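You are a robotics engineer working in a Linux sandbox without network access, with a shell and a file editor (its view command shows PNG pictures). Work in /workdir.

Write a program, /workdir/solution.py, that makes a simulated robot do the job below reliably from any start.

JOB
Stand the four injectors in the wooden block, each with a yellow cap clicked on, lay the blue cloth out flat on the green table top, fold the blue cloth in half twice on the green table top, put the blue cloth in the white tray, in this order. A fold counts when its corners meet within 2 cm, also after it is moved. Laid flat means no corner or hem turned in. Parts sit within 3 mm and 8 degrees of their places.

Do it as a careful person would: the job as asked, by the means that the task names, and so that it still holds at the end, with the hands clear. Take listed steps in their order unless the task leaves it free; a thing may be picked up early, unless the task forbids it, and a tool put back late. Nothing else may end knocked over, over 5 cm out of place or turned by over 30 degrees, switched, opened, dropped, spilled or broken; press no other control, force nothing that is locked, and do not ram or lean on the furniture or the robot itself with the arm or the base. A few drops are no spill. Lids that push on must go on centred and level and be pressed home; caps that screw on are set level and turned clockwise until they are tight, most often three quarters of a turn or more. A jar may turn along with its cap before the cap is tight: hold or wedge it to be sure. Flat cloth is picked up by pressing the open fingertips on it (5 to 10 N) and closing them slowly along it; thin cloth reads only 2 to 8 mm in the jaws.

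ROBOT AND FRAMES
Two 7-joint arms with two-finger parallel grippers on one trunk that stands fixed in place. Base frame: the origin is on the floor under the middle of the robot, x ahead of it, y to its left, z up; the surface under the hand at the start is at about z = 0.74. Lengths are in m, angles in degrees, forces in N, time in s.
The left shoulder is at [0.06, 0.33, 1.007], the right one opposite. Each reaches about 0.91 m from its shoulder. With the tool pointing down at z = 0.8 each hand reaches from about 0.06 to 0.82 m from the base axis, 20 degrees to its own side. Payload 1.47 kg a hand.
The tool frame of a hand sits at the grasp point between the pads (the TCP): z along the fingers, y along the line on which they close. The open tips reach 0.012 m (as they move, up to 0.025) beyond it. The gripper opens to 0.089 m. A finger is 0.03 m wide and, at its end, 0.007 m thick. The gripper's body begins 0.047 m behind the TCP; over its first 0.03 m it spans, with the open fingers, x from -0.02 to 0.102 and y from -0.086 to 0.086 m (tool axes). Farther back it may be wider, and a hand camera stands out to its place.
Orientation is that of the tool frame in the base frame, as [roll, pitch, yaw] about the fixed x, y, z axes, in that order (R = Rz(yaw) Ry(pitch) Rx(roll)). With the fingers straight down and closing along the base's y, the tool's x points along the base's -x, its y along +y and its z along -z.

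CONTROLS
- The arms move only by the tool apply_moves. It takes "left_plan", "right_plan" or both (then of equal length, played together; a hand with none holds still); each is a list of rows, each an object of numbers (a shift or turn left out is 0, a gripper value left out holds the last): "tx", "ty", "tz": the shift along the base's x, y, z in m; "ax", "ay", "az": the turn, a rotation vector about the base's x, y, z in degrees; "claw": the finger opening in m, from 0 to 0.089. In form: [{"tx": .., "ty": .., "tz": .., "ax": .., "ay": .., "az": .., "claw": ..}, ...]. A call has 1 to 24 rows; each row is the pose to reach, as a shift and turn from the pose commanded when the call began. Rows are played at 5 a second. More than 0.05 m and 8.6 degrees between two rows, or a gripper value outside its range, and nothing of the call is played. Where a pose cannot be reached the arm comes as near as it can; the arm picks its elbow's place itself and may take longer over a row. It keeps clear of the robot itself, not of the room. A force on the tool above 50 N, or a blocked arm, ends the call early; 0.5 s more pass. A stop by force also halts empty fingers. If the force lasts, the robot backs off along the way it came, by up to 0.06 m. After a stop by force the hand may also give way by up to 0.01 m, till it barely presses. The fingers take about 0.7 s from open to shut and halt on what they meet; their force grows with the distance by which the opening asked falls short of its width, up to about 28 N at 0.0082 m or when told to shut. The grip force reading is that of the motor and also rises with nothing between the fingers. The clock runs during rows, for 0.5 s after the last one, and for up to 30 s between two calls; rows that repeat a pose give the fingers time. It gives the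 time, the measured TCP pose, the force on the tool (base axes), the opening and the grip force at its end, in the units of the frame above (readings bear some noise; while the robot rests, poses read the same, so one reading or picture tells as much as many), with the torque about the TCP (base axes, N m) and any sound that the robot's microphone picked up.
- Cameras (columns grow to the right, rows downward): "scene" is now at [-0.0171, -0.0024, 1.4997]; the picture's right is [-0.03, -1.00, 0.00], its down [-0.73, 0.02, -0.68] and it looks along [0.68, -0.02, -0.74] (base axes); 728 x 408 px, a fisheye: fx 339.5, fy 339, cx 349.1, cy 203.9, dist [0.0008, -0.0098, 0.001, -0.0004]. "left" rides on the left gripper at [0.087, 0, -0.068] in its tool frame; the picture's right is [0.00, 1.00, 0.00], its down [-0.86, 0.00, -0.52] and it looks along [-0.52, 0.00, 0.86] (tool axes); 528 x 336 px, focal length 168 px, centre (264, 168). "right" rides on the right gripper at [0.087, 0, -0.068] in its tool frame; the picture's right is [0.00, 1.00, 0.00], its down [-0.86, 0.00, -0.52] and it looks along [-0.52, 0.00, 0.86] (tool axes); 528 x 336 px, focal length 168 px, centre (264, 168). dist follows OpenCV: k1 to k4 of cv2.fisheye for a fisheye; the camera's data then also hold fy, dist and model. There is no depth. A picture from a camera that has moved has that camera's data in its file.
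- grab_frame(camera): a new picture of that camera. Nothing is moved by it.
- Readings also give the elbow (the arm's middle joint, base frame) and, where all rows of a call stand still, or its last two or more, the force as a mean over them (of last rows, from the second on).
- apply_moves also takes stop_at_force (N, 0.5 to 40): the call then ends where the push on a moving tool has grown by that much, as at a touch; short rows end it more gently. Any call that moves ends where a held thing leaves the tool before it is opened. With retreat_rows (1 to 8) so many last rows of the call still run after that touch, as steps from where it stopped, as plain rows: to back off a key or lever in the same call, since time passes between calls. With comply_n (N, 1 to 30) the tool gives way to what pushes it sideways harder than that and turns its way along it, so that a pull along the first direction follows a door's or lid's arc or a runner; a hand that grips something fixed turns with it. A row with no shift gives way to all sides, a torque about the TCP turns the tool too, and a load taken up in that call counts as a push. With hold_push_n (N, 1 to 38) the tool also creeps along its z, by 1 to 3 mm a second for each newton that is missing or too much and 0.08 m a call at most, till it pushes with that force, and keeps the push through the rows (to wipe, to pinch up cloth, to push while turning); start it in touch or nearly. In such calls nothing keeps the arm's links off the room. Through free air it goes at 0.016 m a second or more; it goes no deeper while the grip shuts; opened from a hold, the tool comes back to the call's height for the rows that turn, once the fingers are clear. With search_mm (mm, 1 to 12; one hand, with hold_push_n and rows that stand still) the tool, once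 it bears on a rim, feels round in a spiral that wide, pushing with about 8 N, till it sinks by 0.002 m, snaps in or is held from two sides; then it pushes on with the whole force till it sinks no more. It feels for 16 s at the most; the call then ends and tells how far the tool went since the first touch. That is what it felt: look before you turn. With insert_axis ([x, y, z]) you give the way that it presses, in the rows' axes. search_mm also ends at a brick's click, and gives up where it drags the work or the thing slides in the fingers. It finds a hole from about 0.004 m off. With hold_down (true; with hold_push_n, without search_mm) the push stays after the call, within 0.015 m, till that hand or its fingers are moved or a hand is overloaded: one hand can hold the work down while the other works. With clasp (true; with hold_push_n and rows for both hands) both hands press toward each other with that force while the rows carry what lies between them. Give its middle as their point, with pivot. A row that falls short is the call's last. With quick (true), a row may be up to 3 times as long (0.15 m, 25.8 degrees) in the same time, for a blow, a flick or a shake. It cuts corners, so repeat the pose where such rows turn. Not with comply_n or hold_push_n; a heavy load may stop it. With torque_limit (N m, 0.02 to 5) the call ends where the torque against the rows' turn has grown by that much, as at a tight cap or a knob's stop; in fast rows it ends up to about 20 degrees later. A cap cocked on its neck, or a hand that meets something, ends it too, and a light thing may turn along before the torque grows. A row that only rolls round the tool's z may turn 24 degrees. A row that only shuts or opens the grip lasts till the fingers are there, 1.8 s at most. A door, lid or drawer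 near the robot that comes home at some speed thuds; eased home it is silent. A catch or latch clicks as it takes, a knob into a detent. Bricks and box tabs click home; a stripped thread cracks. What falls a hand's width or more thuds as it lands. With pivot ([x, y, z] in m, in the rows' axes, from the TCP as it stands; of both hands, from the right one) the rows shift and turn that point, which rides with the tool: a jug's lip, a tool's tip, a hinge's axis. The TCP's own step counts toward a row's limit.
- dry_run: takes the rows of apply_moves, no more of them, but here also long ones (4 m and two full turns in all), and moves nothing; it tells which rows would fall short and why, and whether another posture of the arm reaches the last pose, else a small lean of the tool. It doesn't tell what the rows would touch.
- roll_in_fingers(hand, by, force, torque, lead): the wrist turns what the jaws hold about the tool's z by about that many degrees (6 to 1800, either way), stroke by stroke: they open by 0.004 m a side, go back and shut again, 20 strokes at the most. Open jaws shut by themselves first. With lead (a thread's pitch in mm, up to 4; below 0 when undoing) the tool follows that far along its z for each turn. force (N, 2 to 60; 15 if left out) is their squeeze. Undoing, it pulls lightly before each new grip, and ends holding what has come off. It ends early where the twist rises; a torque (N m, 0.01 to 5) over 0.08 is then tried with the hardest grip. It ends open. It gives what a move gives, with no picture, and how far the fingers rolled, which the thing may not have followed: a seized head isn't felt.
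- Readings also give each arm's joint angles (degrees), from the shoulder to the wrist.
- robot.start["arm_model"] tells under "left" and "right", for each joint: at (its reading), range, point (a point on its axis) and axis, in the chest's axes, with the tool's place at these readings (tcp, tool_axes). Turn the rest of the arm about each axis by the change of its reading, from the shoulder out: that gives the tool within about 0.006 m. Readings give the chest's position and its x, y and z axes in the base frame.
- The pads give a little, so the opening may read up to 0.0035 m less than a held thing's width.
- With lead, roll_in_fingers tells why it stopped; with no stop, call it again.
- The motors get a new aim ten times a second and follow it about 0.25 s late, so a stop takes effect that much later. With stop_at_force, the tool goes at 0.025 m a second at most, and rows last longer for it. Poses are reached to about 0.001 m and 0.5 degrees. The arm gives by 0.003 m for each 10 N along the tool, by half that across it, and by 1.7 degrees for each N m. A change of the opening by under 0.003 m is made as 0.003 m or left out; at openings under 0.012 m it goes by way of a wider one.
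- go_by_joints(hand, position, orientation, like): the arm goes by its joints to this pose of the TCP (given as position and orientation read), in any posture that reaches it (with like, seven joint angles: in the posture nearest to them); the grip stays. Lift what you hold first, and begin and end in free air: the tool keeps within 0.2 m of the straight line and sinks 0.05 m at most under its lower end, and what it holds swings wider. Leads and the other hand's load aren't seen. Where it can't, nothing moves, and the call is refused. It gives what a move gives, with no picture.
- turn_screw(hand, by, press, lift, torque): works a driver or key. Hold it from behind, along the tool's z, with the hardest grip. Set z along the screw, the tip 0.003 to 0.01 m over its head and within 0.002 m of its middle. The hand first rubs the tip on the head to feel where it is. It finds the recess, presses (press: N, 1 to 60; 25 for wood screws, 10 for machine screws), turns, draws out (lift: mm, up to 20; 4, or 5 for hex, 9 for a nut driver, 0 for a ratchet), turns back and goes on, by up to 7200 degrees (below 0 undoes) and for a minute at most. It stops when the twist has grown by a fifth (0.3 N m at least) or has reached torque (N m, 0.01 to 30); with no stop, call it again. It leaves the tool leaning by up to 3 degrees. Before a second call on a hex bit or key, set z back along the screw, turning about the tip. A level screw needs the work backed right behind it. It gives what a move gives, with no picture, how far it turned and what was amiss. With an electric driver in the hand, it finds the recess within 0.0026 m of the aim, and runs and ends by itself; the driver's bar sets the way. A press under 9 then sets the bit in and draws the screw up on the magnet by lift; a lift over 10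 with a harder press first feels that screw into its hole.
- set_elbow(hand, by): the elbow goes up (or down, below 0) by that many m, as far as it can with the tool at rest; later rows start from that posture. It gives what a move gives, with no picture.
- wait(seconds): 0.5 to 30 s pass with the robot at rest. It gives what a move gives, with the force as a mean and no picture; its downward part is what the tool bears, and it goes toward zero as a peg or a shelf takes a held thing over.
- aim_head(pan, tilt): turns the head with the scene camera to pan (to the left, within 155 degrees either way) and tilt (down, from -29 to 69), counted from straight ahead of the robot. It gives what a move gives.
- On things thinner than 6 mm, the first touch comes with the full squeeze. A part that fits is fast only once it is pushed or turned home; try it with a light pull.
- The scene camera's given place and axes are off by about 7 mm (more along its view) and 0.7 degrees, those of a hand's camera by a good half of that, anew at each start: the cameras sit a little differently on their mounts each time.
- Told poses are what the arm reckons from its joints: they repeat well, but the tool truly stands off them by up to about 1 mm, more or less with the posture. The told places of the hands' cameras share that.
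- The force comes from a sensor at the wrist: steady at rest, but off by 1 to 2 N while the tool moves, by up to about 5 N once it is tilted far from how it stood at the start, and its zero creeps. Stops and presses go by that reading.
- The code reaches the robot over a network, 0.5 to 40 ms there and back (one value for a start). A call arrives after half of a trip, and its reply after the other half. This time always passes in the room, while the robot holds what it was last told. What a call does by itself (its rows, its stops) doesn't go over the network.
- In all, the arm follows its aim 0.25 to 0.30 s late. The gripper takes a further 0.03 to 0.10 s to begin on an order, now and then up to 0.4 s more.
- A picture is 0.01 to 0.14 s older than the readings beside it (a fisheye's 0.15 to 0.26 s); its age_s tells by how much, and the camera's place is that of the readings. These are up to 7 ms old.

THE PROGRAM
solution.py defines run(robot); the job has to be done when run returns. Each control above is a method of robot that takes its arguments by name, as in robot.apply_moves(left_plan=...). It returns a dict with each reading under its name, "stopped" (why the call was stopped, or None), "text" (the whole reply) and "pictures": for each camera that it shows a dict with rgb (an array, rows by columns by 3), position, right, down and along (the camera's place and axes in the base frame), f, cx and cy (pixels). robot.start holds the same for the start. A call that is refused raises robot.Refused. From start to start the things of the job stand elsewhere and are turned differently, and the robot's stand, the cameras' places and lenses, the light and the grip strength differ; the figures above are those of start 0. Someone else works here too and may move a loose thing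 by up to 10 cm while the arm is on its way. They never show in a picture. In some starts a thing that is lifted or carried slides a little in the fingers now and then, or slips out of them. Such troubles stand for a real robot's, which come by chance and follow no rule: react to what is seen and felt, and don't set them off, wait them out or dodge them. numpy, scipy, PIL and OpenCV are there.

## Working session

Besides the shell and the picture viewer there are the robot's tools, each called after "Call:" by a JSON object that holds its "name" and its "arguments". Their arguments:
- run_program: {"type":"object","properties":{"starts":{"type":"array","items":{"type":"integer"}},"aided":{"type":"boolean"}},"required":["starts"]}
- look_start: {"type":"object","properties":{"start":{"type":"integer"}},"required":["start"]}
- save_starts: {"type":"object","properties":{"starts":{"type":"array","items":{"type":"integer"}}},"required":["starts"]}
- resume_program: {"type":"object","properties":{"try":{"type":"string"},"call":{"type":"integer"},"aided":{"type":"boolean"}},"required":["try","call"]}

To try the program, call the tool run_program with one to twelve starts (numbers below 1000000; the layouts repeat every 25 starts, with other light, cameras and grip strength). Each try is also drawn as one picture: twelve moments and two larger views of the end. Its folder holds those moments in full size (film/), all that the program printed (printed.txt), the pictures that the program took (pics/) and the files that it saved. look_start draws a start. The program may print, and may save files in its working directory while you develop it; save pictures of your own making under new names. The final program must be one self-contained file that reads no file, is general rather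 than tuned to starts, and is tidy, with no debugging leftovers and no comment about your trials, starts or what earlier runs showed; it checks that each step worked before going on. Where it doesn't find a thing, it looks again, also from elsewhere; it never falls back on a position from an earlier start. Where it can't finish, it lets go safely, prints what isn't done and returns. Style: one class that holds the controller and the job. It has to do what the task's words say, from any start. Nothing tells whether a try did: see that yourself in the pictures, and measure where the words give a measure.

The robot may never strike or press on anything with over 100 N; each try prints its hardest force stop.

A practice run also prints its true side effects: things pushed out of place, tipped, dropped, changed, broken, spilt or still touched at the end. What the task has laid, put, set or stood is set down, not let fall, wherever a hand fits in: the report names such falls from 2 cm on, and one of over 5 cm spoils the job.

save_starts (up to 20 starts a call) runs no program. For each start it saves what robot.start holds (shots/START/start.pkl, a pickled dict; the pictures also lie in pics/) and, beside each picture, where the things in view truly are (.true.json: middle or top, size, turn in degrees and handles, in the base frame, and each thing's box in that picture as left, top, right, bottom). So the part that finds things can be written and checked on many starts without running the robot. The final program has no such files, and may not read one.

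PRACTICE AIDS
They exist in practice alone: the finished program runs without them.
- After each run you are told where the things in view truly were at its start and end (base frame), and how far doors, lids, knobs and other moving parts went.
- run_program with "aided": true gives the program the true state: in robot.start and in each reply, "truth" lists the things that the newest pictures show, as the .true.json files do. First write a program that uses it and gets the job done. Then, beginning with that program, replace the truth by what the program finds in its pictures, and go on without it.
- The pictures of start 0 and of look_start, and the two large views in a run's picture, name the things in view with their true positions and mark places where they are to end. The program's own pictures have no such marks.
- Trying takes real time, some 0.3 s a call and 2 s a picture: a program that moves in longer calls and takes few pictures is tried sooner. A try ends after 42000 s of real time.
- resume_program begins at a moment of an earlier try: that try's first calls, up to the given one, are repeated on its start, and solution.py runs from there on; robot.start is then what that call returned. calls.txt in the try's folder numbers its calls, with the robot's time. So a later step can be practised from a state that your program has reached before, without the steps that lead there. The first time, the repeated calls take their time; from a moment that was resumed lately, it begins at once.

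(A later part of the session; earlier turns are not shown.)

View /workdir/pics/m.png

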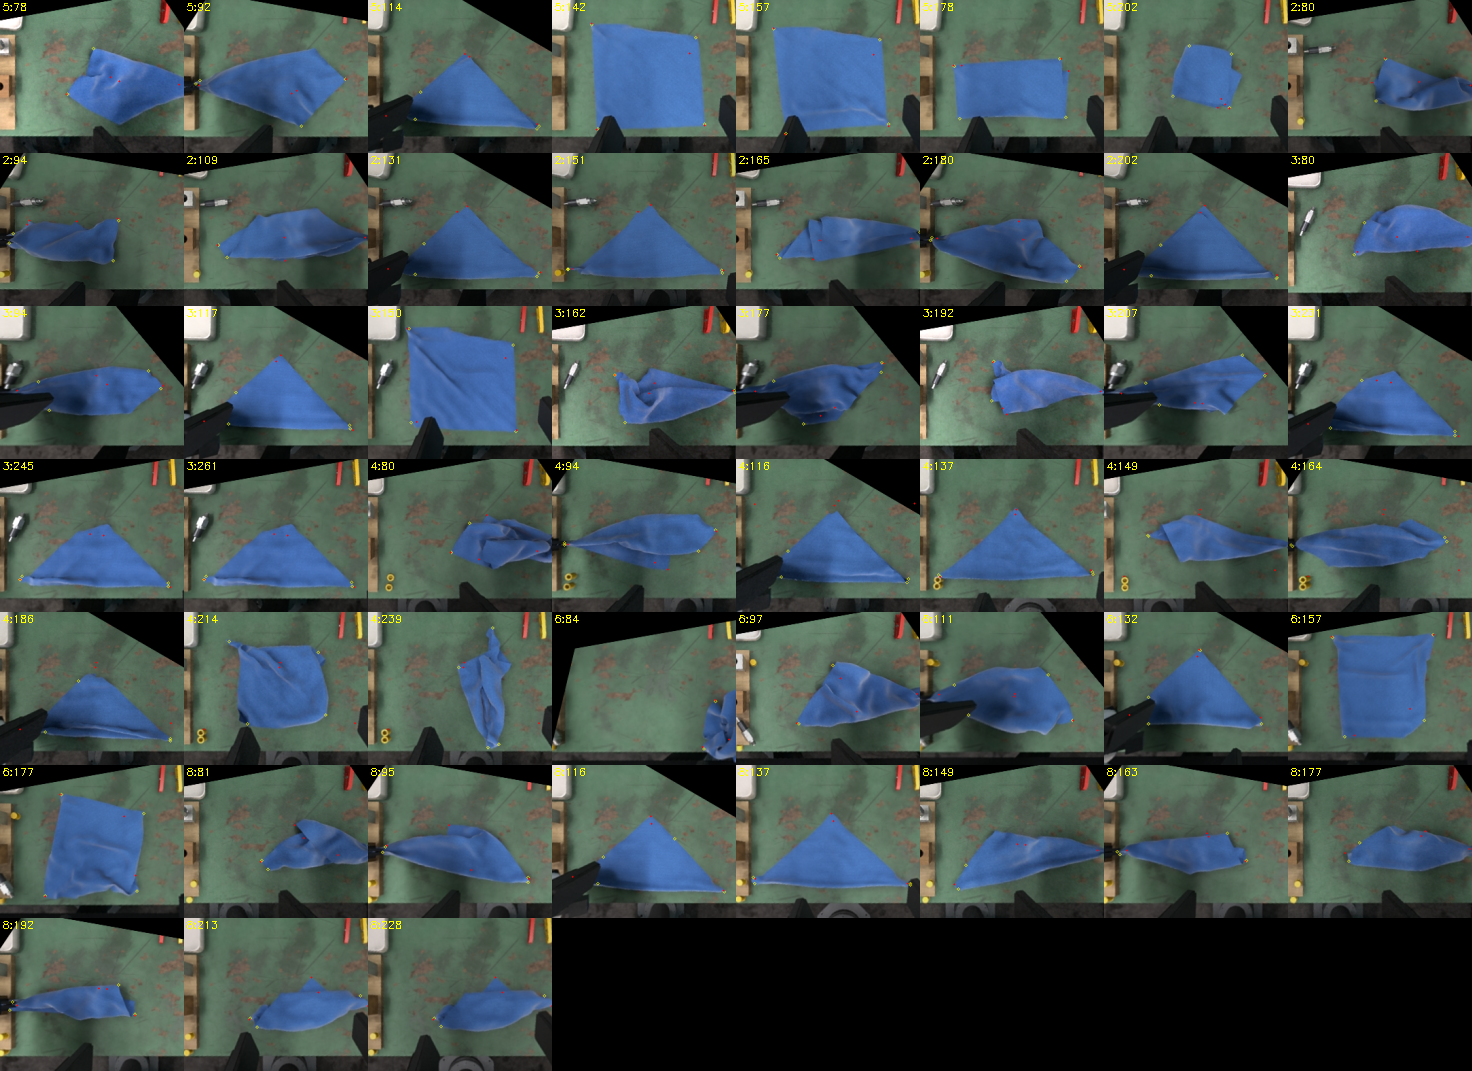

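```bash
cd /workdir; ls; ls dev; wc -l dev/*.py; cat dev/build.py; cat b.sh cl.sh cm.sh
```

```text
__pycache__
b.sh
cl.sh
cm.sh
data
dev
dev_old
lg.sh
lg2.sh
pics
runs
shots
solution.py
start0
tab.py
v.sh
00_head.py
02_pictures.py
03_shapes.py
04_finding.py
05_planning.py
06_cloth.py
10_motion.py
11_looking.py
12_handling.py
13_injectors.py
14_cloth.py
base0.py
build.py
built.py
dbg.py
e1.py
e10.py
e11.py
e12.py
e13.py
e14.py
e15.py
e2.py
e3.py
e4.py
e5.py
e6.py
e7.py
e8.py
e9.py
ecommon.py
ed.py
fake.py
mont.py
off.py
show.py
t1.py
t2.py
t3.py
t4.py
tcommon.py
    92 dev/00_head.py
   119 dev/02_pictures.py
    95 dev/03_shapes.py
   308 dev/04_finding.py
   111 dev/05_planning.py
    33 dev/06_cloth.py
   210 dev/10_motion.py
   167 dev/11_looking.py
   168 dev/12_handling.py
   226 dev/13_injectors.py
   146 dev/14_cloth.py
    33 dev/base0.py
     8 dev/build.py
  1812 dev/built.py
    67 dev/dbg.py
    30 dev/e1.py
    23 dev/e10.py
    14 dev/e11.py
    33 dev/e12.py
     7 dev/e13.py
     8 dev/e14.py
    67 dev/e15.py
    54 dev/e2.py
    26 dev/e3.py
    13 dev/e4.py
    15 dev/e5.py
    16 dev/e6.py
    24 dev/e7.py
    14 dev/e8.py
     9 dev/e9.py
     0 dev/ecommon.py
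     6 dev/ed.py
    66 dev/fake.py
    15 dev/mont.py
    27 dev/off.py
     9 dev/show.py
    15 dev/t1.py
    37 dev/t2.py
    32 dev/t3.py
    29 dev/t4.py
    23 dev/tcommon.py
  4207 total
import sys,glob
parts=sorted(glob.glob('/workdir/dev/[0-9][0-9]_*.py'))
s=''.join(open(p).read() for p in parts)
if len(sys.argv)>1:
    s=s.replace('\ndef run(robot):','\ndef run_final(robot):')
    s+='\n'+open('/workdir/dev/dbg.py').read()+'\n'+open(sys.argv[1]).read()
open('/workdir/solution.py','w').write(s)
open('/workdir/dev/built.py','w').write(s)
#!/bin/bash
cd /workdir; (cat dev/ecommon.py; echo; cat "$@") > /tmp/x.py; python3 dev/build.py /tmp/x.py; python3 -m py_compile solution.py
#!/bin/bash
# condensed cloth log
python3 - "$@" <<'PY'
import sys,re,glob
for d in sorted(glob.glob('/workdir/runs/'+sys.argv[1]+'*')):
    print('==',d.split('/')[-1]); lo,hi=(int(x) for x in (sys.argv[2:4] or (0,99999))); n=0; taut=[]
    for l in open(d+'/log.txt'):
        l=re.sub(r'array|np.float64','',l.rstrip()); l=re.sub(r' +',' ',l).replace('[ ','[').replace(' ]',']')
        l=re.sub(r'(\.\d{4})\d+',r'\1',l).replace('; the commanded pose is now the measured one','').replace('apply_moves stopped in ','').replace('the held thing left the tool','LOST')
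        if l.startswith(('cal',' File',' ^',' ~')) or l.endswith('can: row 1') or l.startswith(' elbow') or '^^' in l: continue
        m=re.search(r'#(\d+)',l); n=int(m[1]) if m else n
        if l.startswith(' taut'): w=l.split(); taut.append('%d:%.1f'%(float(w[1])*1000,float(w[2]))); continue
        if taut and lo<=n<=hi: print(' taut',*(taut if len(taut)<5 else [taut[0],'..']+taut[-3:]))
        taut=[]
        if ' pinch ' in l: l=re.sub(r"[{}'():]|, 0\.\d+\]",'',l).replace('left','L').replace('right','R')
        if lo<=n<=hi: print(l[:170])
PY
#!/bin/bash
# montage of cloth pictures: cm.sh RUN scale starts...
python3 - "$@" <<'PY'
import sys,glob,cv2,numpy as np
run,sc=sys.argv[1],float(sys.argv[2]); rows=[]
for s in sys.argv[3:]:
    s,_,r=s.partition(':'); lo,hi=(int(x) for x in (r.split('-') if r else (0,9999)))
    ims=[]
    for f in sorted(glob.glob('/workdir/runs/%s_start%s/c0*.png'%(run,s))):
        n=int(f[-8:-4])
        if lo<=n<=hi:
            i=cv2.resize(cv2.imread(f)[10:235,15:-15],None,fx=sc,fy=sc,interpolation=cv2.INTER_AREA); cv2.putText(i,'%s:%d'%(s,n),(2,10),0,0.35,(0,255,255),1); ims.append(i)
    rows+=ims
cols=int(1500/rows[0].shape[1])
while len(rows)%cols: rows.append(rows[0]*0)
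cv2.imwrite('/workdir/pics/m.png',np.vstack([np.hstack(rows[i:i+cols]) for i in range(0,len(rows),cols)]))
PY
```

```bash
cd /workdir; cat dev/00_head.py dev/06_cloth.py dev/14_cloth.py
```

```text
"""Stand four capped injectors in the block, then spread, fold and put away the blue cloth."""
from functools import lru_cache
from itertools import combinations, product
from types import SimpleNamespace as Record

import cv2
import numpy as np
from scipy import ndimage
from scipy.optimize import least_squares, minimize
from scipy.spatial.transform import Rotation

HANDS = ("left", "right")
OTHER = {"left": "right", "right": "left"}
SIDE = {"left": 1.0, "right": -1.0}
UP = np.array([0.0, 0.0, 1.0])
DOWN = np.diag([1.0, -1.0, -1.0])
OPEN = 0.089
TIP = 0.025
CLOTH = 0.31
ROOMY, TIGHT = 0.0028, 0.001
CAMERA_AT = np.array([0.087, 0.0, -0.068])
CAMERA_AXES = np.array([[0.0, 1.0, 0.0], [-0.8557, 0.0, -0.5175], [-0.5175, 0.0, 0.8557]]).T
TABLE_COLOUR = np.array([86, 110, 90], np.float32)


class Trouble(Exception):
    """A step could not be done."""


# ---------------------------------------------------------------------- geometry

def unit(v):
    v = np.asarray(v, float)
    return v / max(np.linalg.norm(v), 1e-12)


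def apart(a, b):
    """The level distance between two places."""
    return float(np.hypot(a[0] - b[0], a[1] - b[1]))


def heading(degrees):
    return np.array([np.cos(np.radians(degrees)), np.sin(np.radians(degrees)), 0.0])


def bearing(v):
    return float(np.degrees(np.arctan2(v[1], v[0])))


def wrap(degrees, period=360.0):
    return (degrees + period / 2) % period - period / 2


def at(xy, z):
    return np.array([xy[0], xy[1], z], float)


def spin(vector):
    """The rotation matrix of a rotation vector in radians."""
    return cv2.Rodrigues(np.asarray(vector, float))[0]


def attitude(yaw, pitch=0.0, roll=0.0):
    """Tool axes, counted from fingers down and camera ahead; a pitch below 0 points the fingers ahead."""
    return Rotation.from_euler("ZYX", [yaw, pitch, roll], degrees=True).as_matrix() @ DOWN


def tip_reach(opening):
    """How far the fingertips stand beyond the TCP at this opening."""
    return -0.030 + np.sqrt(0.055 ** 2 - (opening / 2 - 0.009) ** 2)


def arm_chain(model, joints):
    """The tool's place and axes in the chest's frame, and the Jacobian, at these joint angles."""
    turn, shift, points, axes = np.eye(3), np.zeros(3), [], []
    for point, axis, change in zip(model.point, model.axis, np.radians(joints - model.at)):
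        points.append(turn @ point + shift)
        axes.append(turn @ axis)
        turn = turn @ spin(axis * change)
        shift = points[-1] - turn @ point
    place = turn @ model.tcp + shift
    return place, turn @ model.tool_axes.T, np.hstack([np.cross(axes, place - points), axes]).T


def strain(joints):
    """0 for a posture at ease, 1 and more near a joint's end, full stretch or the straight wrist."""
    if joints is None:
        return np.inf
    return max(0.0, (-joints[1] - 30) / 35, (joints[3] - 130) / 30, (75 - joints[3]) / 35,
               (abs(joints[4]) - 60) / 60, (50 - joints[5]) / 30, (joints[5] - 125) / 30,
               (abs(joints[6]) - 125) / 40)


# ---------------------------------------------------------------------- the cloth's outline

def find_cloth(views, scene):
    """The patch of the table that all views show blue: its points, outline and share of the whole cloth."""
    step = 0.002
    grid = level_grid(at(scene.boxes["board"].top + [0.15, -0.33, 0], scene.table + 0.003), (0.4, 0.5), step)
    shown, count = np.ones(grid.shape[:2]), np.zeros(grid.shape[:2])
    for view in views:
        pixels = project(view, grid)
        seen = sample(view.free, pixels) > 0.99
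        shown, count = np.where(seen, np.minimum(shown, sample(view.maps["cloth"], pixels)), shown), count + seen
    mask = (shown > 0.5) & (count > 0) & (inside_by(scene.edges, grid) > -0.015) & (box_distance(scene.boxes["basket"], grid) > 0.03)
    labels, _ = ndimage.label(ndimage.binary_opening(mask))
    sizes = np.bincount(labels.ravel())[1:]
    if not len(sizes) or sizes.max() * step ** 2 < 0.04 * CLOTH ** 2:
        return None
    mask = ndimage.binary_fill_holes(labels == 1 + np.argmax(sizes))
    columns, rows = max(cv2.findContours(mask.astype(np.uint8), cv2.RETR_EXTERNAL, cv2.CHAIN_APPROX_NONE)[0], key=len)[:, 0].T
    cloth = Record(points=grid[mask], outline=grid[rows, columns], share=mask.sum() * (step / CLOTH) ** 2,
                   whole=count[ndimage.binary_dilation(mask, iterations=2)].min() > 0)
    cloth.middle = cloth.points.mean(axis=0)
    box = cv2.boxPoints(cv2.minAreaRect(cloth.outline[:, :2].astype(np.float32)))
    cloth.frame = np.array(sorted((at(corner, grid[0, 0, 2]) for corner in box), key=lambda corner: bearing(corner - cloth.middle)))
    sides = [unit(b - a) for a, b in zip(cloth.frame, np.roll(cloth.frame, -1, axis=0))]
    cloth.corners = np.array([cloth.outline[np.argmax(cloth.outline @ (before - after))] for before, after in zip(np.roll(sides, 1, axis=0), sides)])
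    return cloth


def inward_from(cloth, tip, reach=0.06):
    """The direction from a tip of the outline into the cloth."""
    return unit(cloth.points[np.linalg.norm(cloth.points - tip, axis=1) < reach].mean(axis=0) - tip)


    # ------------------------------------------------------------------ handling the cloth

    def choose_spot(self):
        """The roomiest place near the table's front edge for the cloth to lie flat."""
        scene, board = self.scene, self.scene.boxes["board"]
        grid = level_grid(at(board.top + [0.1, -0.4, 0], scene.table + 0.008), (0.3, 0.4), 0.005)
        views = [self.watch("right", at(board.top + [0.08, side, 0], scene.table + 0.36), grid[20:-20:20, 20:-20:20].reshape(-1, 3), attitude(0, -15))
                 for side in (-0.55, -0.4)]
        taken = ndimage.binary_dilation(evidence(views, "gaudy", grid)[0] > 0.45) & (inside_by(scene.edges, grid) > 0.02)
        taken |= np.min([box_distance(box, grid) for box in scene.boxes.values()], axis=0) < 0.003
        room = ndimage.distance_transform_cdt(~taken, metric="chessboard") * 0.005 - CLOTH / 2
        brink = np.abs(inside_by(scene.edges, grid) - CLOTH / 2 - 0.022)
        score = np.minimum(room, 0.04) - 2 * brink - 0.05 * np.abs(grid[..., 1] - board.top[1] + 0.35)
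        self.spot = at(grid[np.unravel_index(np.argmax(score), score.shape)], scene.table)
        if DEBUG: print('spot', self.spot - board.top, room.flat[np.argmax(score)])

    def see_cloth(self, hand="right", near=None, sides=(0.06, -0.06), height=0.37, whole=True):
        """Look at the cloth from above, and from other places if it is not all in view."""
        near, cloth = self.spot if near is None else near, None
        for shift in ((0, 0), (0, -0.25), (0.15, 0), (0, 0.15)):
            middle = at((near if cloth is None else cloth.middle) + at(shift, 0) * (cloth is None), self.scene.table)
            targets = middle + lattice((-0.17, 0, 0.17), (-0.22, 0, 0.22), [0])
            views = [self.watch(hand, middle + [0, side, height], targets, attitude(0, -15)) for side in sides]
            cloth = find_cloth(views, self.scene)
            if cloth is not None and (not whole or cloth.whole and apart(cloth.middle, middle) < 0.2):
                break
        if cloth is None:
            raise Trouble("the blue cloth is not to be seen on the table")
        cloth.views = views
        return cloth

    def pinch_pose(self, hand, spot, yaw, opening):
        """The pose with both open fingertips just above the table at a spot, and its strain."""
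        options = []
        for pitch in (0, -8, 8, -16, 16, -24, 24, -32, 32):
            axes = attitude(yaw, pitch)
            place = at(spot, self.scene.table + 0.006 + 0.012 * abs(axes[2, 0])) - axes[:, 2] * tip_reach(opening)
            effort = max(strain(self.posture(hand, place + UP * rise, axes)) for rise in (0, 0.07))
            options.append((max(effort, 0.9) + abs(pitch) / 40, (place, axes)))
        return min(options, key=lambda option: option[0])

    def pinch(self, spots, opening=0.04):
        """Press the open fingertips on the cloth and close them along it; spots gives each hand its place and yaw."""
        poses = {hand: self.pinch_pose(hand, *spot, opening)[1] for hand, spot in spots.items()}
        for hand in sorted(poses, key=lambda hand: apart(self.position(hand), self.spot)):
            self.travel(hand, (poses[hand][0] + UP * 0.06, poses[hand][1]), opening)
        self.follow({hand: [pose] for hand, pose in poses.items()}, step=0.02)
        self.call("apply_moves", **{hand + "_plan": [{}] * 3 for hand in poses}, hold_push_n=7)
        openings = [*np.arange(opening - 0.007, 0.0125, -0.007), 0, 0, 0, 0]
        rows = [{"claw": float(width), "tx": 0.0002 * (-1) ** index} for index, width in enumerate(openings)]
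        self.call("apply_moves", **{hand + "_plan": rows for hand in poses}, hold_push_n=7)
        self.follow({hand: [self.position(hand) + UP * 0.025] for hand in poses}, step=0.01)
        if DEBUG: print('  #%d pinch' % self.n, {hand: (self.position(hand).round(3), round(spots[hand][1]), self.width(hand)) for hand in spots})
        return self.has_cloth(*spots)

    def has_cloth(self, *hands):
        return all(0.0008 < self.width(hand) < 0.02 for hand in hands)

    def pinch_tip(self, hand, tip, inward, goal):
        """The spot for a ridge along the middle of a tip, with the yaw from which its heading turns best to the goal."""
        spot, turn = tip + inward * 0.03, wrap(goal - bearing(inward))
        azimuth = self.azimuth(hand, spot)
        self.facing[hand] = min((0, 180), key=lambda flip: max(abs(wrap(bearing(inward) + flip - azimuth) + part * turn) for part in (0, 1)))
        return {hand: (spot, bearing(inward) + self.facing[hand])}

    def carry(self, paths, headings, step=0.03, roll=0.0):
        """Lead the fingertips through their points, with the held tips of the cloth turned to these headings."""
        self.follow({hand: [self.leaning(hand, point, attitude(headings[hand] + self.facing[hand], 0, roll), TIP) for point in path]
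                     for hand, path in paths.items()}, step=step)
        return self.has_cloth(*paths)

    def let_go(self, *hands):
        self.grip(hands, 0.03)
        self.follow({hand: [self.position(hand) - self.axes(hand)[:, 2] * 0.03, self.position(hand) + UP * 0.08] for hand in hands}, step=0.02)

    def tighten(self, most):
        """Draw the hands apart until the cloth between them is taut; give half their distance."""
        way = unit(self.position("left") - self.position("right"))
        self.call("wait", seconds=0.5)
        rest = (self.force("right") - self.force("left")) @ way / 2
        while True:
            half = np.linalg.norm(np.subtract(*(self.position(hand) + TIP * self.axes(hand)[:, 2] for hand in HANDS))) / 2
            pull = (self.force("right") - self.force("left")) @ way / 2 - rest
            if DEBUG: print('   taut %.4f %.2f' % (half, pull), self.width("left"), self.width("right"))
            if pull > 1.0 or half > most or not self.has_cloth(*HANDS):
                return half
            self.follow({hand: [self.position(hand) + way * SIDE[hand] * 0.003] for hand in HANDS})

    def trail(self, hand):
        """Let the cloth hang from a hand, then lay it out in a line, so that a corner trails toward the other hand."""
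        side, lane = SIDE[hand], self.spot + [-0.02, -0.02, 0]
        here = self.position(hand)
        self.follow({hand: [at(here, lane[2] + 0.2)]}, step=0.03)
        return self.carry({hand: [at(here, lane[2] + 0.36), lane + [0, -side * 0.2, 0.46], lane + [0, -side * 0.2, 0.41],
                                  lane + [0, -side * 0.05, 0.27], lane + [0, side * 0.21, 0.04]]}, {hand: -side * 90}, 0.04)

    def take_diagonal(self, cloth):
        """Go from corner to corner of the hanging cloth until the hands hold two that lie opposite."""
        hand = "right" if cloth.middle[1] < self.spot[1] + 0.05 else "left"
        self.park(OTHER[hand])
        tips = cloth.corners[np.argsort(-np.linalg.norm(cloth.corners - cloth.middle, axis=1))]
        tips = [tip for tip in tips if inside_by(self.scene.edges, tip) > 0.0] or [cloth.middle + 0.001]
        tip = tips[self.tries % len(tips)]
        if not (self.pinch(self.pinch_tip(hand, tip, inward_from(cloth, tip), -SIDE[hand] * 90)) and self.trail(hand)):
            return False
        for turn in range(4):
            held, hand = hand, OTHER[hand]
            cloth = self.see_cloth(hand, self.spot + [0, SIDE[hand] * 0.1, 0], (SIDE[hand] * 0.08,), 0.28, False)
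            tip = cloth.outline[np.argmax(np.linalg.norm((cloth.outline - self.position(held))[:, :2], axis=1))]
            if not self.pinch(self.pinch_tip(hand, tip, inward_from(cloth, tip), -SIDE[hand] * 90)):
                return False
            if apart(*map(self.position, HANDS)) > 0.345 and turn:
                return True
            self.let_go(held)
            self.park(held)
            if not self.trail(hand):
                return False
        return False

    def open_triangle(self):
        """Lay the cloth down folded along its diagonal, and take a corner of the upper half in the right hand."""
        spot, across = self.spot + [max(self.chest[0] + 0.43 - self.spot[0], 0), -0.02, 0], {"left": -90, "right": 90}
        half = min(apart(*map(self.position, HANDS)) / 2, 0.175)
        if not self.carry({hand: [spot + [0.1, SIDE[hand] * half, 0.27]] for hand in HANDS}, across):
            return False
        half = self.tighten(0.2)
        if not self.carry({hand: [spot + [x, SIDE[hand] * half, z] for x, z in ((0.1, 0.21), (-0.11, 0.012))] for hand in HANDS}, across):
            return False
        self.let_go("right")
        cloth = self.see_cloth("right", spot, (-0.05,), 0.3, False)
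        apex = cloth.outline[np.argmax(cloth.outline[:, 0])]
        inward = inward_from(cloth, apex, 0.1)
        return self.pinch(self.pinch_tip("right", apex + inward * 0.015, inward, 135), 0.034)

    def lay_flat(self, way):
        """Let the cloth hang from two neighbouring corners and draw it down onto the table, ahead (1) or back (-1)."""
        spot, headings = self.spot, {hand: bearing([-way, -SIDE[hand]]) for hand in HANDS}
        half = min(apart(*map(self.position, HANDS)) / 2 - 0.015, 0.118)
        middle = at(np.mean([self.position(hand) for hand in HANDS], axis=0), spot[2])
        self.follow({hand: [self.position(hand) + UP * 0.08 + unit(middle - self.position(hand)) * [0.012, 0.012, 0]] for hand in HANDS}, step=0.02)
        if not self.carry({hand: [point + [0, SIDE[hand] * half, 0] for point in (middle + UP * 0.27, spot + [-way * 0.17, 0, 0.35])] for hand in HANDS}, headings):
            return False
        half = self.tighten(0.15)
        path = [(-0.17, 0.31), (-0.1, 0.22), (0.02, 0.09), (0.1, 0.025), (0.135, 0.005)]
        return self.carry({hand: [spot + [way * x, SIDE[hand] * half, z] for x, z in path] for hand in HANDS}, headings)
```

```bash
cd /workdir; cat dev/e15.py dev/10_motion.py
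```

```text
def relay(j,c,way):
    k=sorted(c.corners,key=lambda p:-way*p[0])[:2]; k=sorted(k,key=lambda p:-p[1]); sp={}
    for h,p in zip(HANDS,k): sp.update(j.pinch_tip(h,p,inward_from(c,p),bearing([-way,-SIDE[h]])))
    ok=j.pinch(sp) and j.lay_flat(way); print('relay',ok); j.let_go(*HANDS); j.park('left')
    return j.see_cloth()
def quad(c):
    k=sorted(c.corners,key=lambda p:p[0]); return sorted(k[:2],key=lambda p:-p[1])+sorted(k[2:],key=lambda p:-p[1])   # nl nr fl fr
def fold1(j,c,way,roll):
    nl,nr,fl,fr=quad(c); L,Rr=(nl+fl)/2,(nr+fr)/2; d=unit(Rr-L); j.facing={h:0 for h in HANDS}
    if not j.pinch({'left':(L+d*0.018,bearing(d)),'right':(Rr-d*0.018,bearing(d))}): return False
    half=apart(*map(j.position,HANDS))/2; H={h:-90 for h in HANDS}; m=at((L+Rr)/2,0.74); s=j.spot
    j.follow({h:[j.position(h)+UP*0.07] for h in HANDS},step=0.02)
    j.carry({h:[s+[-way*0.1,SIDE[h]*half,0.19]] for h in HANDS},H,roll=roll)
    j.cl('hang1')
    ok=j.carry({h:[s+[way*x,SIDE[h]*(half+0.001),z] for x,z in ((-0.1,0.16),(-0.06,0.11),(0,0.065),(0.06,0.025),(0.1,0.008+roll/7000))] for h in HANDS},H,step=0.025,roll=roll)
    j.grip(HANDS,0.022); j.follow({h:[j.position(h)-j.axes(h)[:,2]*0.045,j.position(h)-j.axes(h)[:,2]*0.045+UP*0.06] for h in HANDS},step=0.02)
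    return ok
def fold2(j,c,way):
    nl,nr,fl,fr=quad(c); N,F=(nl+nr)/2,(fl+fr)/2; d=unit(F-N); h='left'; j.facing={h:0}
    p,yaw=(N+d*0.055,bearing(d)) if way>0 else (F-d*0.055,bearing(d)-180)
    j.park('right')
    for off in (0,0.005,-0.005):
        ok=j.pinch({h:(p+[0,off,0],yaw)},0.07)
        if ok and j.width(h)<0.008: break
        j.let_go(h)
    j.follow({h:[j.position(h)+UP*0.15]},step=0.02); s=j.spot+[0.0,0,0]
    if way<0:
        for y in (-120,-60): j.carry({h:[s+[0,-0.05,0.19]]},{h:y})
    j.carry({h:[s+[0,-0.2,0.17]]},{h:0},roll=-55); j.cl('hang2')
    ok=j.carry({h:[s+[0,y,z] for y,z in ((-0.16,0.11),(-0.09,0.075),(-0.01,0.035),(0.03,0.015))]},{h:0},step=0.025,roll=-55)
    j.kept=j.pose(h); j.cl('laid2')
    j.grip(h,0.022); j.follow({h:[j.position(h)+[0,0.04,0.02],j.position(h)+[0,0.04,0.1]]},step=0.02)
    return ok
def totray(j,c,var):
    h='left'; nl,nr,fl,fr=quad(c); d=unit(fl-nl); yaw=bearing(d); j.park('right'); p=nl+d*0.06; n=heading(yaw+90)
    p=p+n*max((q-p)@n for q in c.outline if abs((q-p)@d)<0.015)
    if var==0: ok=j.pinch({h:(p-n*0.022,yaw)},0.06)
    else:
        a=attitude(yaw,0,-50); op=0.04; low=lambda q:(at(q,0.7415)-a[:,2]*tip_reach(op)+a[:,1]*np.sign(a[2,1])*(op/2+0.007),a)
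        j.travel(h,(low(p+n*0.015)[0]+UP*0.05,a),op); j.move(h,*low(p+n*0.015),step=0.015); j.move(h,*low(p-n*0.015),step=0.008); print(j.force(h)); j.cl('scoop','left'); j.grip(h,0); print('w',j.width(h)); ok=j.has_cloth(h)
    t=j.scene.boxes['tray']; T=at(t.top,0.74); ty=t.yaw; ax,ay=t.turn[:,0],t.turn[:,1]; here=at(j.position(h)+TIP*j.axes(h)[:,2],0.74)
    j.carry({h:[here+[0.0,0.02,0.035]]},{h:yaw},step=0.02,roll=-35); j.cl('lift')
    o=T-ax*0.025
    j.carry({h:[at([max(o[0]-0.05,here[0]),here[1]+0.06],0.785),o-ay*0.17+UP*0.055,o-ay*0.07+UP*0.06,o+ay*0.02+UP*0.04,o+ay*0.06+UP*0.018]},{h:ty},step=0.025,roll=-35); j.cl('intray')
    j.grip(h,0.022); j.follow({h:[j.position(h)-j.axes(h)[:,2]*0.045,j.position(h)-j.axes(h)[:,2]*0.045+UP*0.08]},step=0.02)
    print('tray',t.top-j.spot,t.yaw); return j.see_cloth('left',T,(0,),0.25,False)
def run(robot):
    j=Dbg(robot); j.limit=600; t0=time.time()
    try:
        j.set_up(); j.scene.heaps=[]; j.park('left'); j.choose_spot()
        for j.tries in range(2):
            c=j.see_cloth(near=j.spot+[0,-0.25,0])
            ok=j.take_diagonal(c); print('diag',ok)
            ok=ok and j.open_triangle(); print('tri',ok)
            ok=ok and j.lay_flat(1); print('lay',ok)
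            j.let_go(*HANDS); j.park('left')
            if ok: break
        c=j.see_cloth()
        if c.share<0.95: c=relay(j,c,-1)
        if c.share>0.9:
            way,roll=((1,0),(-1,22))[START%2]
            fold1(j,c,way,roll); j.park('left'); c=j.see_cloth()
            fold2(j,c,way); j.park('left'); c=j.see_cloth()
            totray(j,c,START//2%2)
        print('DONE',j.n,j.state['clock'],time.time()-t0)
    except Exception:
        import traceback; print(traceback.format_exc())

class Job:
    """The controller of the two arms, and the job that they do."""

    def __init__(self, robot):
        self.robot = robot
        self.state = robot.start
        self.models = {hand: Record(**{key: np.array(value, float) for key, value in robot.start["arm_model"][hand].items()})
                       for hand in HANDS}
        self.chest = np.array(robot.start["chest position"], float)
        self.mounts = {hand: np.zeros(6) for hand in HANDS}
        self.gains = {hand: np.ones(3, np.float32) for hand in HANDS}
        self.scene = Record(table=0.74, boxes={}, things=[], heaps=[], edges=None, area=None)
        self.heard = ""
        self.least_room = ROOMY
        self.failed = []
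        self.doubted = []
        self.slid = {}
        self.clicked = set()
        self.spot = None
        self.facing = {}
        self.tries = 0

    # ------------------------------------------------------------------ readings

    def call(self, name, **arguments):
        reply = getattr(self.robot, name)(**arguments)
        if "left_position" in reply:
            self.state = reply
        self.heard += "".join(line for line in reply["text"].splitlines() if line.startswith("heard"))
        return reply

    def position(self, hand):
        return np.array(self.state[hand + "_position"], float)

    def axes(self, hand):
        return Rotation.from_euler("xyz", self.state[hand + "_orientation"], degrees=True).as_matrix()

    def joints(self, hand):
        return np.array(self.state[hand + "_joint angles"], float)

    def width(self, hand):
        return self.state[hand + "_gripper_width"]

    def force(self, hand):
        return np.array(self.state[hand + "_force"], float)

    # ------------------------------------------------------------------ postures

    def azimuth(self, hand, place):
        """The direction from the hand's shoulder to a place."""
        return bearing(np.asarray(place) - self.chest - self.models[hand].point[0])

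    def posture(self, hand, place, axes, near=None):
        """The joint angles of the plain elbow-up posture for a pose, or None; near is a posture to go on from."""
        if near is None:
            swing = self.azimuth(hand, place - 0.2 * axes[:, 2])
            twist = wrap(bearing(axes[:, 0] + np.cross(axes[:, 1], -UP)) - swing)
            joints = np.array([-SIDE[hand] * swing, 0.0, 0.0, 110.0, 0.0, 70.0, SIDE[hand] * twist])
        else:
            joints = np.array(near, float)
        moving = [0, 1, 3, 4, 5, 6]
        for _ in range(30):
            reached, turned, jacobian = arm_chain(self.models[hand], joints)
            miss = np.r_[place - self.chest - reached, cv2.Rodrigues(axes @ turned.T)[0][:, 0]]
            if np.abs(miss).max() < 0.001:
                if near is None:
                    joints[6] = wrap(joints[6])
                return joints
            part = jacobian[:, moving]
            change = np.degrees(np.linalg.solve(part.T @ part + 1e-4 * np.eye(6), part.T @ miss))
            joints[moving] += change * min(1.0, 20.0 / np.abs(change).max())
        return None

    def path_strain(self, hand, poses):
        """The worst strain of the arm along a path of poses."""
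        joints, worst = None, 0.0
        for place, axes in self.between(poses, 0.06, 20.0):
            joints = self.posture(hand, place, axes, joints)
            worst = max(worst, strain(joints))
            if worst > 2:
                break
        return worst

    def leaning(self, hand, place, axes, beyond=0.0):
        """The pose with the TCP, or a point beyond it, at a place, leaning out or in only as much as the reach demands."""
        across = heading(self.azimuth(hand, place) - 90)
        for lean in range(0, 76, 4) if apart(place, self.chest + self.models[hand].point[0]) > 0.4 else range(0, -30, -4):
            turned = spin(across * np.radians(lean)) @ axes
            joints = self.posture(hand, place - beyond * turned[:, 2], turned)
            if joints is not None and 58 < joints[3] < 164:
                break
        return place - beyond * turned[:, 2], turned

    # ------------------------------------------------------------------ moving

    @staticmethod
    def steps(start, end, step, turn):
        angle = Rotation.from_matrix(end[1] @ start[1].T).magnitude()
        return max(int(np.ceil(max(np.linalg.norm(end[0] - start[0]) / step, np.degrees(angle) / turn) - 1e-6)), 1)

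    @staticmethod
    def leg(start, end, count):
        vector = Rotation.from_matrix(end[1] @ start[1].T).as_rotvec()
        return [(start[0] + (end[0] - start[0]) * part, spin(vector * part) @ start[1])
                for part in np.arange(1, count + 1) / count]

    def between(self, poses, step, turn):
        """The poses along a path, no farther apart than a step and a turn."""
        return poses[:1] + [pose for start, end in zip(poses, poses[1:])
                            for pose in self.leg(start, end, self.steps(start, end, step, turn))]

    def pose(self, hand):
        return self.position(hand), self.axes(hand)

    def follow(self, paths, step=0.04, claws=None, **options):
        """Lead the hands together through their waypoints, each a pose or a place; tell whether they got there."""
        while True:
            ends, tracks = {hand: self.pose(hand) for hand in paths}, {hand: [] for hand in paths}
            for points in zip(*paths.values()):
                starts = ends
                ends = {hand: (np.asarray(point[0], float), point[1]) if isinstance(point, tuple)
                        else (np.asarray(point, float), starts[hand][1]) for hand, point in zip(paths, points)}
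                count = max(self.steps(starts[hand], ends[hand], step, 7.5) for hand in paths)
                for hand in paths:
                    tracks[hand] += self.leg(starts[hand], ends[hand], count)
            plans = {}
            for hand, track in tracks.items():
                place, axes = self.pose(hand)
                rows = [dict(zip(("tx", "ty", "tz", "ax", "ay", "az"), map(float, np.r_[
                    goal - place, Rotation.from_matrix(turned @ axes.T).as_rotvec(degrees=True)]))) for goal, turned in track[:22]]
                if claws and hand in claws:
                    rows = [dict(row, claw=float(claws[hand])) for row in rows]
                plans[hand + "_plan"] = rows + rows[-1:] * (2 if len(track) <= 22 else 0)
            if self.call("apply_moves", **plans, **options)["stopped"]:
                return False
            missed = max(np.linalg.norm(self.position(hand) - track[:22][-1][0]) for hand, track in tracks.items())
            paths = {hand: track[22:] for hand, track in tracks.items()}
            if missed > 0.04 or not any(paths.values()):
                return missed < 0.005

    def move(self, hand, place, axes=None, claw=None, **options):
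        goal = (place, self.axes(hand) if axes is None else axes)
        return self.follow({hand: [goal]}, claws=None if claw is None else {hand: claw}, **options)

    def shift(self, hand, by, **options):
        return self.move(hand, self.position(hand) + by, **options)

    def grip(self, hands, opening):
        hands = [hands] if isinstance(hands, str) else hands
        self.call("apply_moves", **{hand + "_plan": [{"claw": float(opening)}] for hand in hands})

    def swing(self, hand, place, axes):
        """Go by the joints, through free air, to a pose in the plain posture."""
        joints = self.posture(hand, np.asarray(place, float), axes)
        if joints is None:
            raise Trouble(f"the {hand} hand cannot reach where it has to go")
        self.call("go_by_joints", hand=hand, position=[float(v) for v in place], like=[float(v) for v in joints],
                  orientation=[float(v) for v in Rotation.from_matrix(axes).as_euler("xyz", degrees=True)])

    def raise_elbow(self, hand):
        """The elbow sags outward as the arm works, which costs reach; put it back on top."""
        if abs(np.prod(np.sin(np.radians(self.joints(hand)[1:3])))) > 0.35:
            self.call("set_elbow", hand=hand, by=0.3)

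    def route(self, room, body, poses, low):
        """A path raised to pass over all that lies below it: on one level, or low, with the lie of the land."""
        steps = self.between(poses, 0.012, 7.0)
        places, heights = np.array([place for place, _ in steps]), np.zeros(len(steps))
        ends = places[[0, -1], 2]
        points = placed(body, [(at(place, 0), axes) for place, axes in steps])
        for level in np.arange(ends.min() + 0.25, ends.min() - 0.001, -0.01):
            unknown = heights == 0
            if unknown.any():
                heights[unknown] = np.where(clearance(room, points[unknown] + UP * level) < 0.012, level + 0.01, 0)
        heights = ndimage.maximum_filter1d(np.maximum(heights, ends.min()), 3)
        if not low:
            return [(at(place, max(place[2], heights.max())), axes) for place, axes in poses]
        heights[[0, -1]] = np.maximum(heights[[0, -1]], ends)
        order = np.arange(len(steps))
        heights = (heights - 0.012 * np.abs(order[:, None] - order)).max(axis=1)
        return [(at(place, height), axes) for (place, axes), height in zip(steps, heights)]

    def travel(self, hand, goal, opening=None, held=None):
        """Take a hand to a pose by a way that is clear and easy on the arm; what it holds goes low and slowly."""
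        start, room = self.pose(hand), obstacles(self.scene, *([held.thing] if held else []))
        widths = np.linspace(self.width(hand), self.width(hand) if opening is None else opening, 3)
        body = np.vstack([gripper_points(width) for width in set(widths.round(3))] + ([held.skin] if held else []))
        middle, options = (start[0] + goal[0]) / 2, []
        for twist in (None, 0, 60, -60, 110, -110):
            midway = [] if twist is None else [(middle, attitude(self.azimuth(hand, middle) + twist))]
            way = self.route(room, body, [start, *midway, goal], held)
            options.append((self.path_strain(hand, [start, *way, goal]), way))
            if options[-1][0] < 1.05:
                break
        worst, way = min(options, key=lambda option: option[0])
        tight = clearance(room, placed(body, [start, goal])) < 0.012
        if tight[0]:
            self.move(hand, *way[0], step=0.015, stop_at_force=15)
        self.raise_elbow(hand)
        high = max(goal[0][2], self.scene.table + 0.24)
        if worst > 0.2 + max(1.4, *(strain(self.posture(hand, *end)) for end in (start, goal))):
            self.move(hand, *self.leaning(hand, at(start[0], max(start[0][2], high)), start[1]))
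            self.swing(hand, *self.leaning(hand, at(goal[0], high), goal[1]))
            way = way[-1:]
        way = way if held else [pose for pose in way for _ in range(2)]
        arrived = self.follow({hand: way + ([] if tight[1] else [goal])}, step=0.018 if held else 0.04,
                              claws=None if opening is None else {hand: opening})
        self.raise_elbow(hand)
        return self.move(hand, *goal, step=0.015, stop_at_force=8) if arrived and tight[1] else arrived
```

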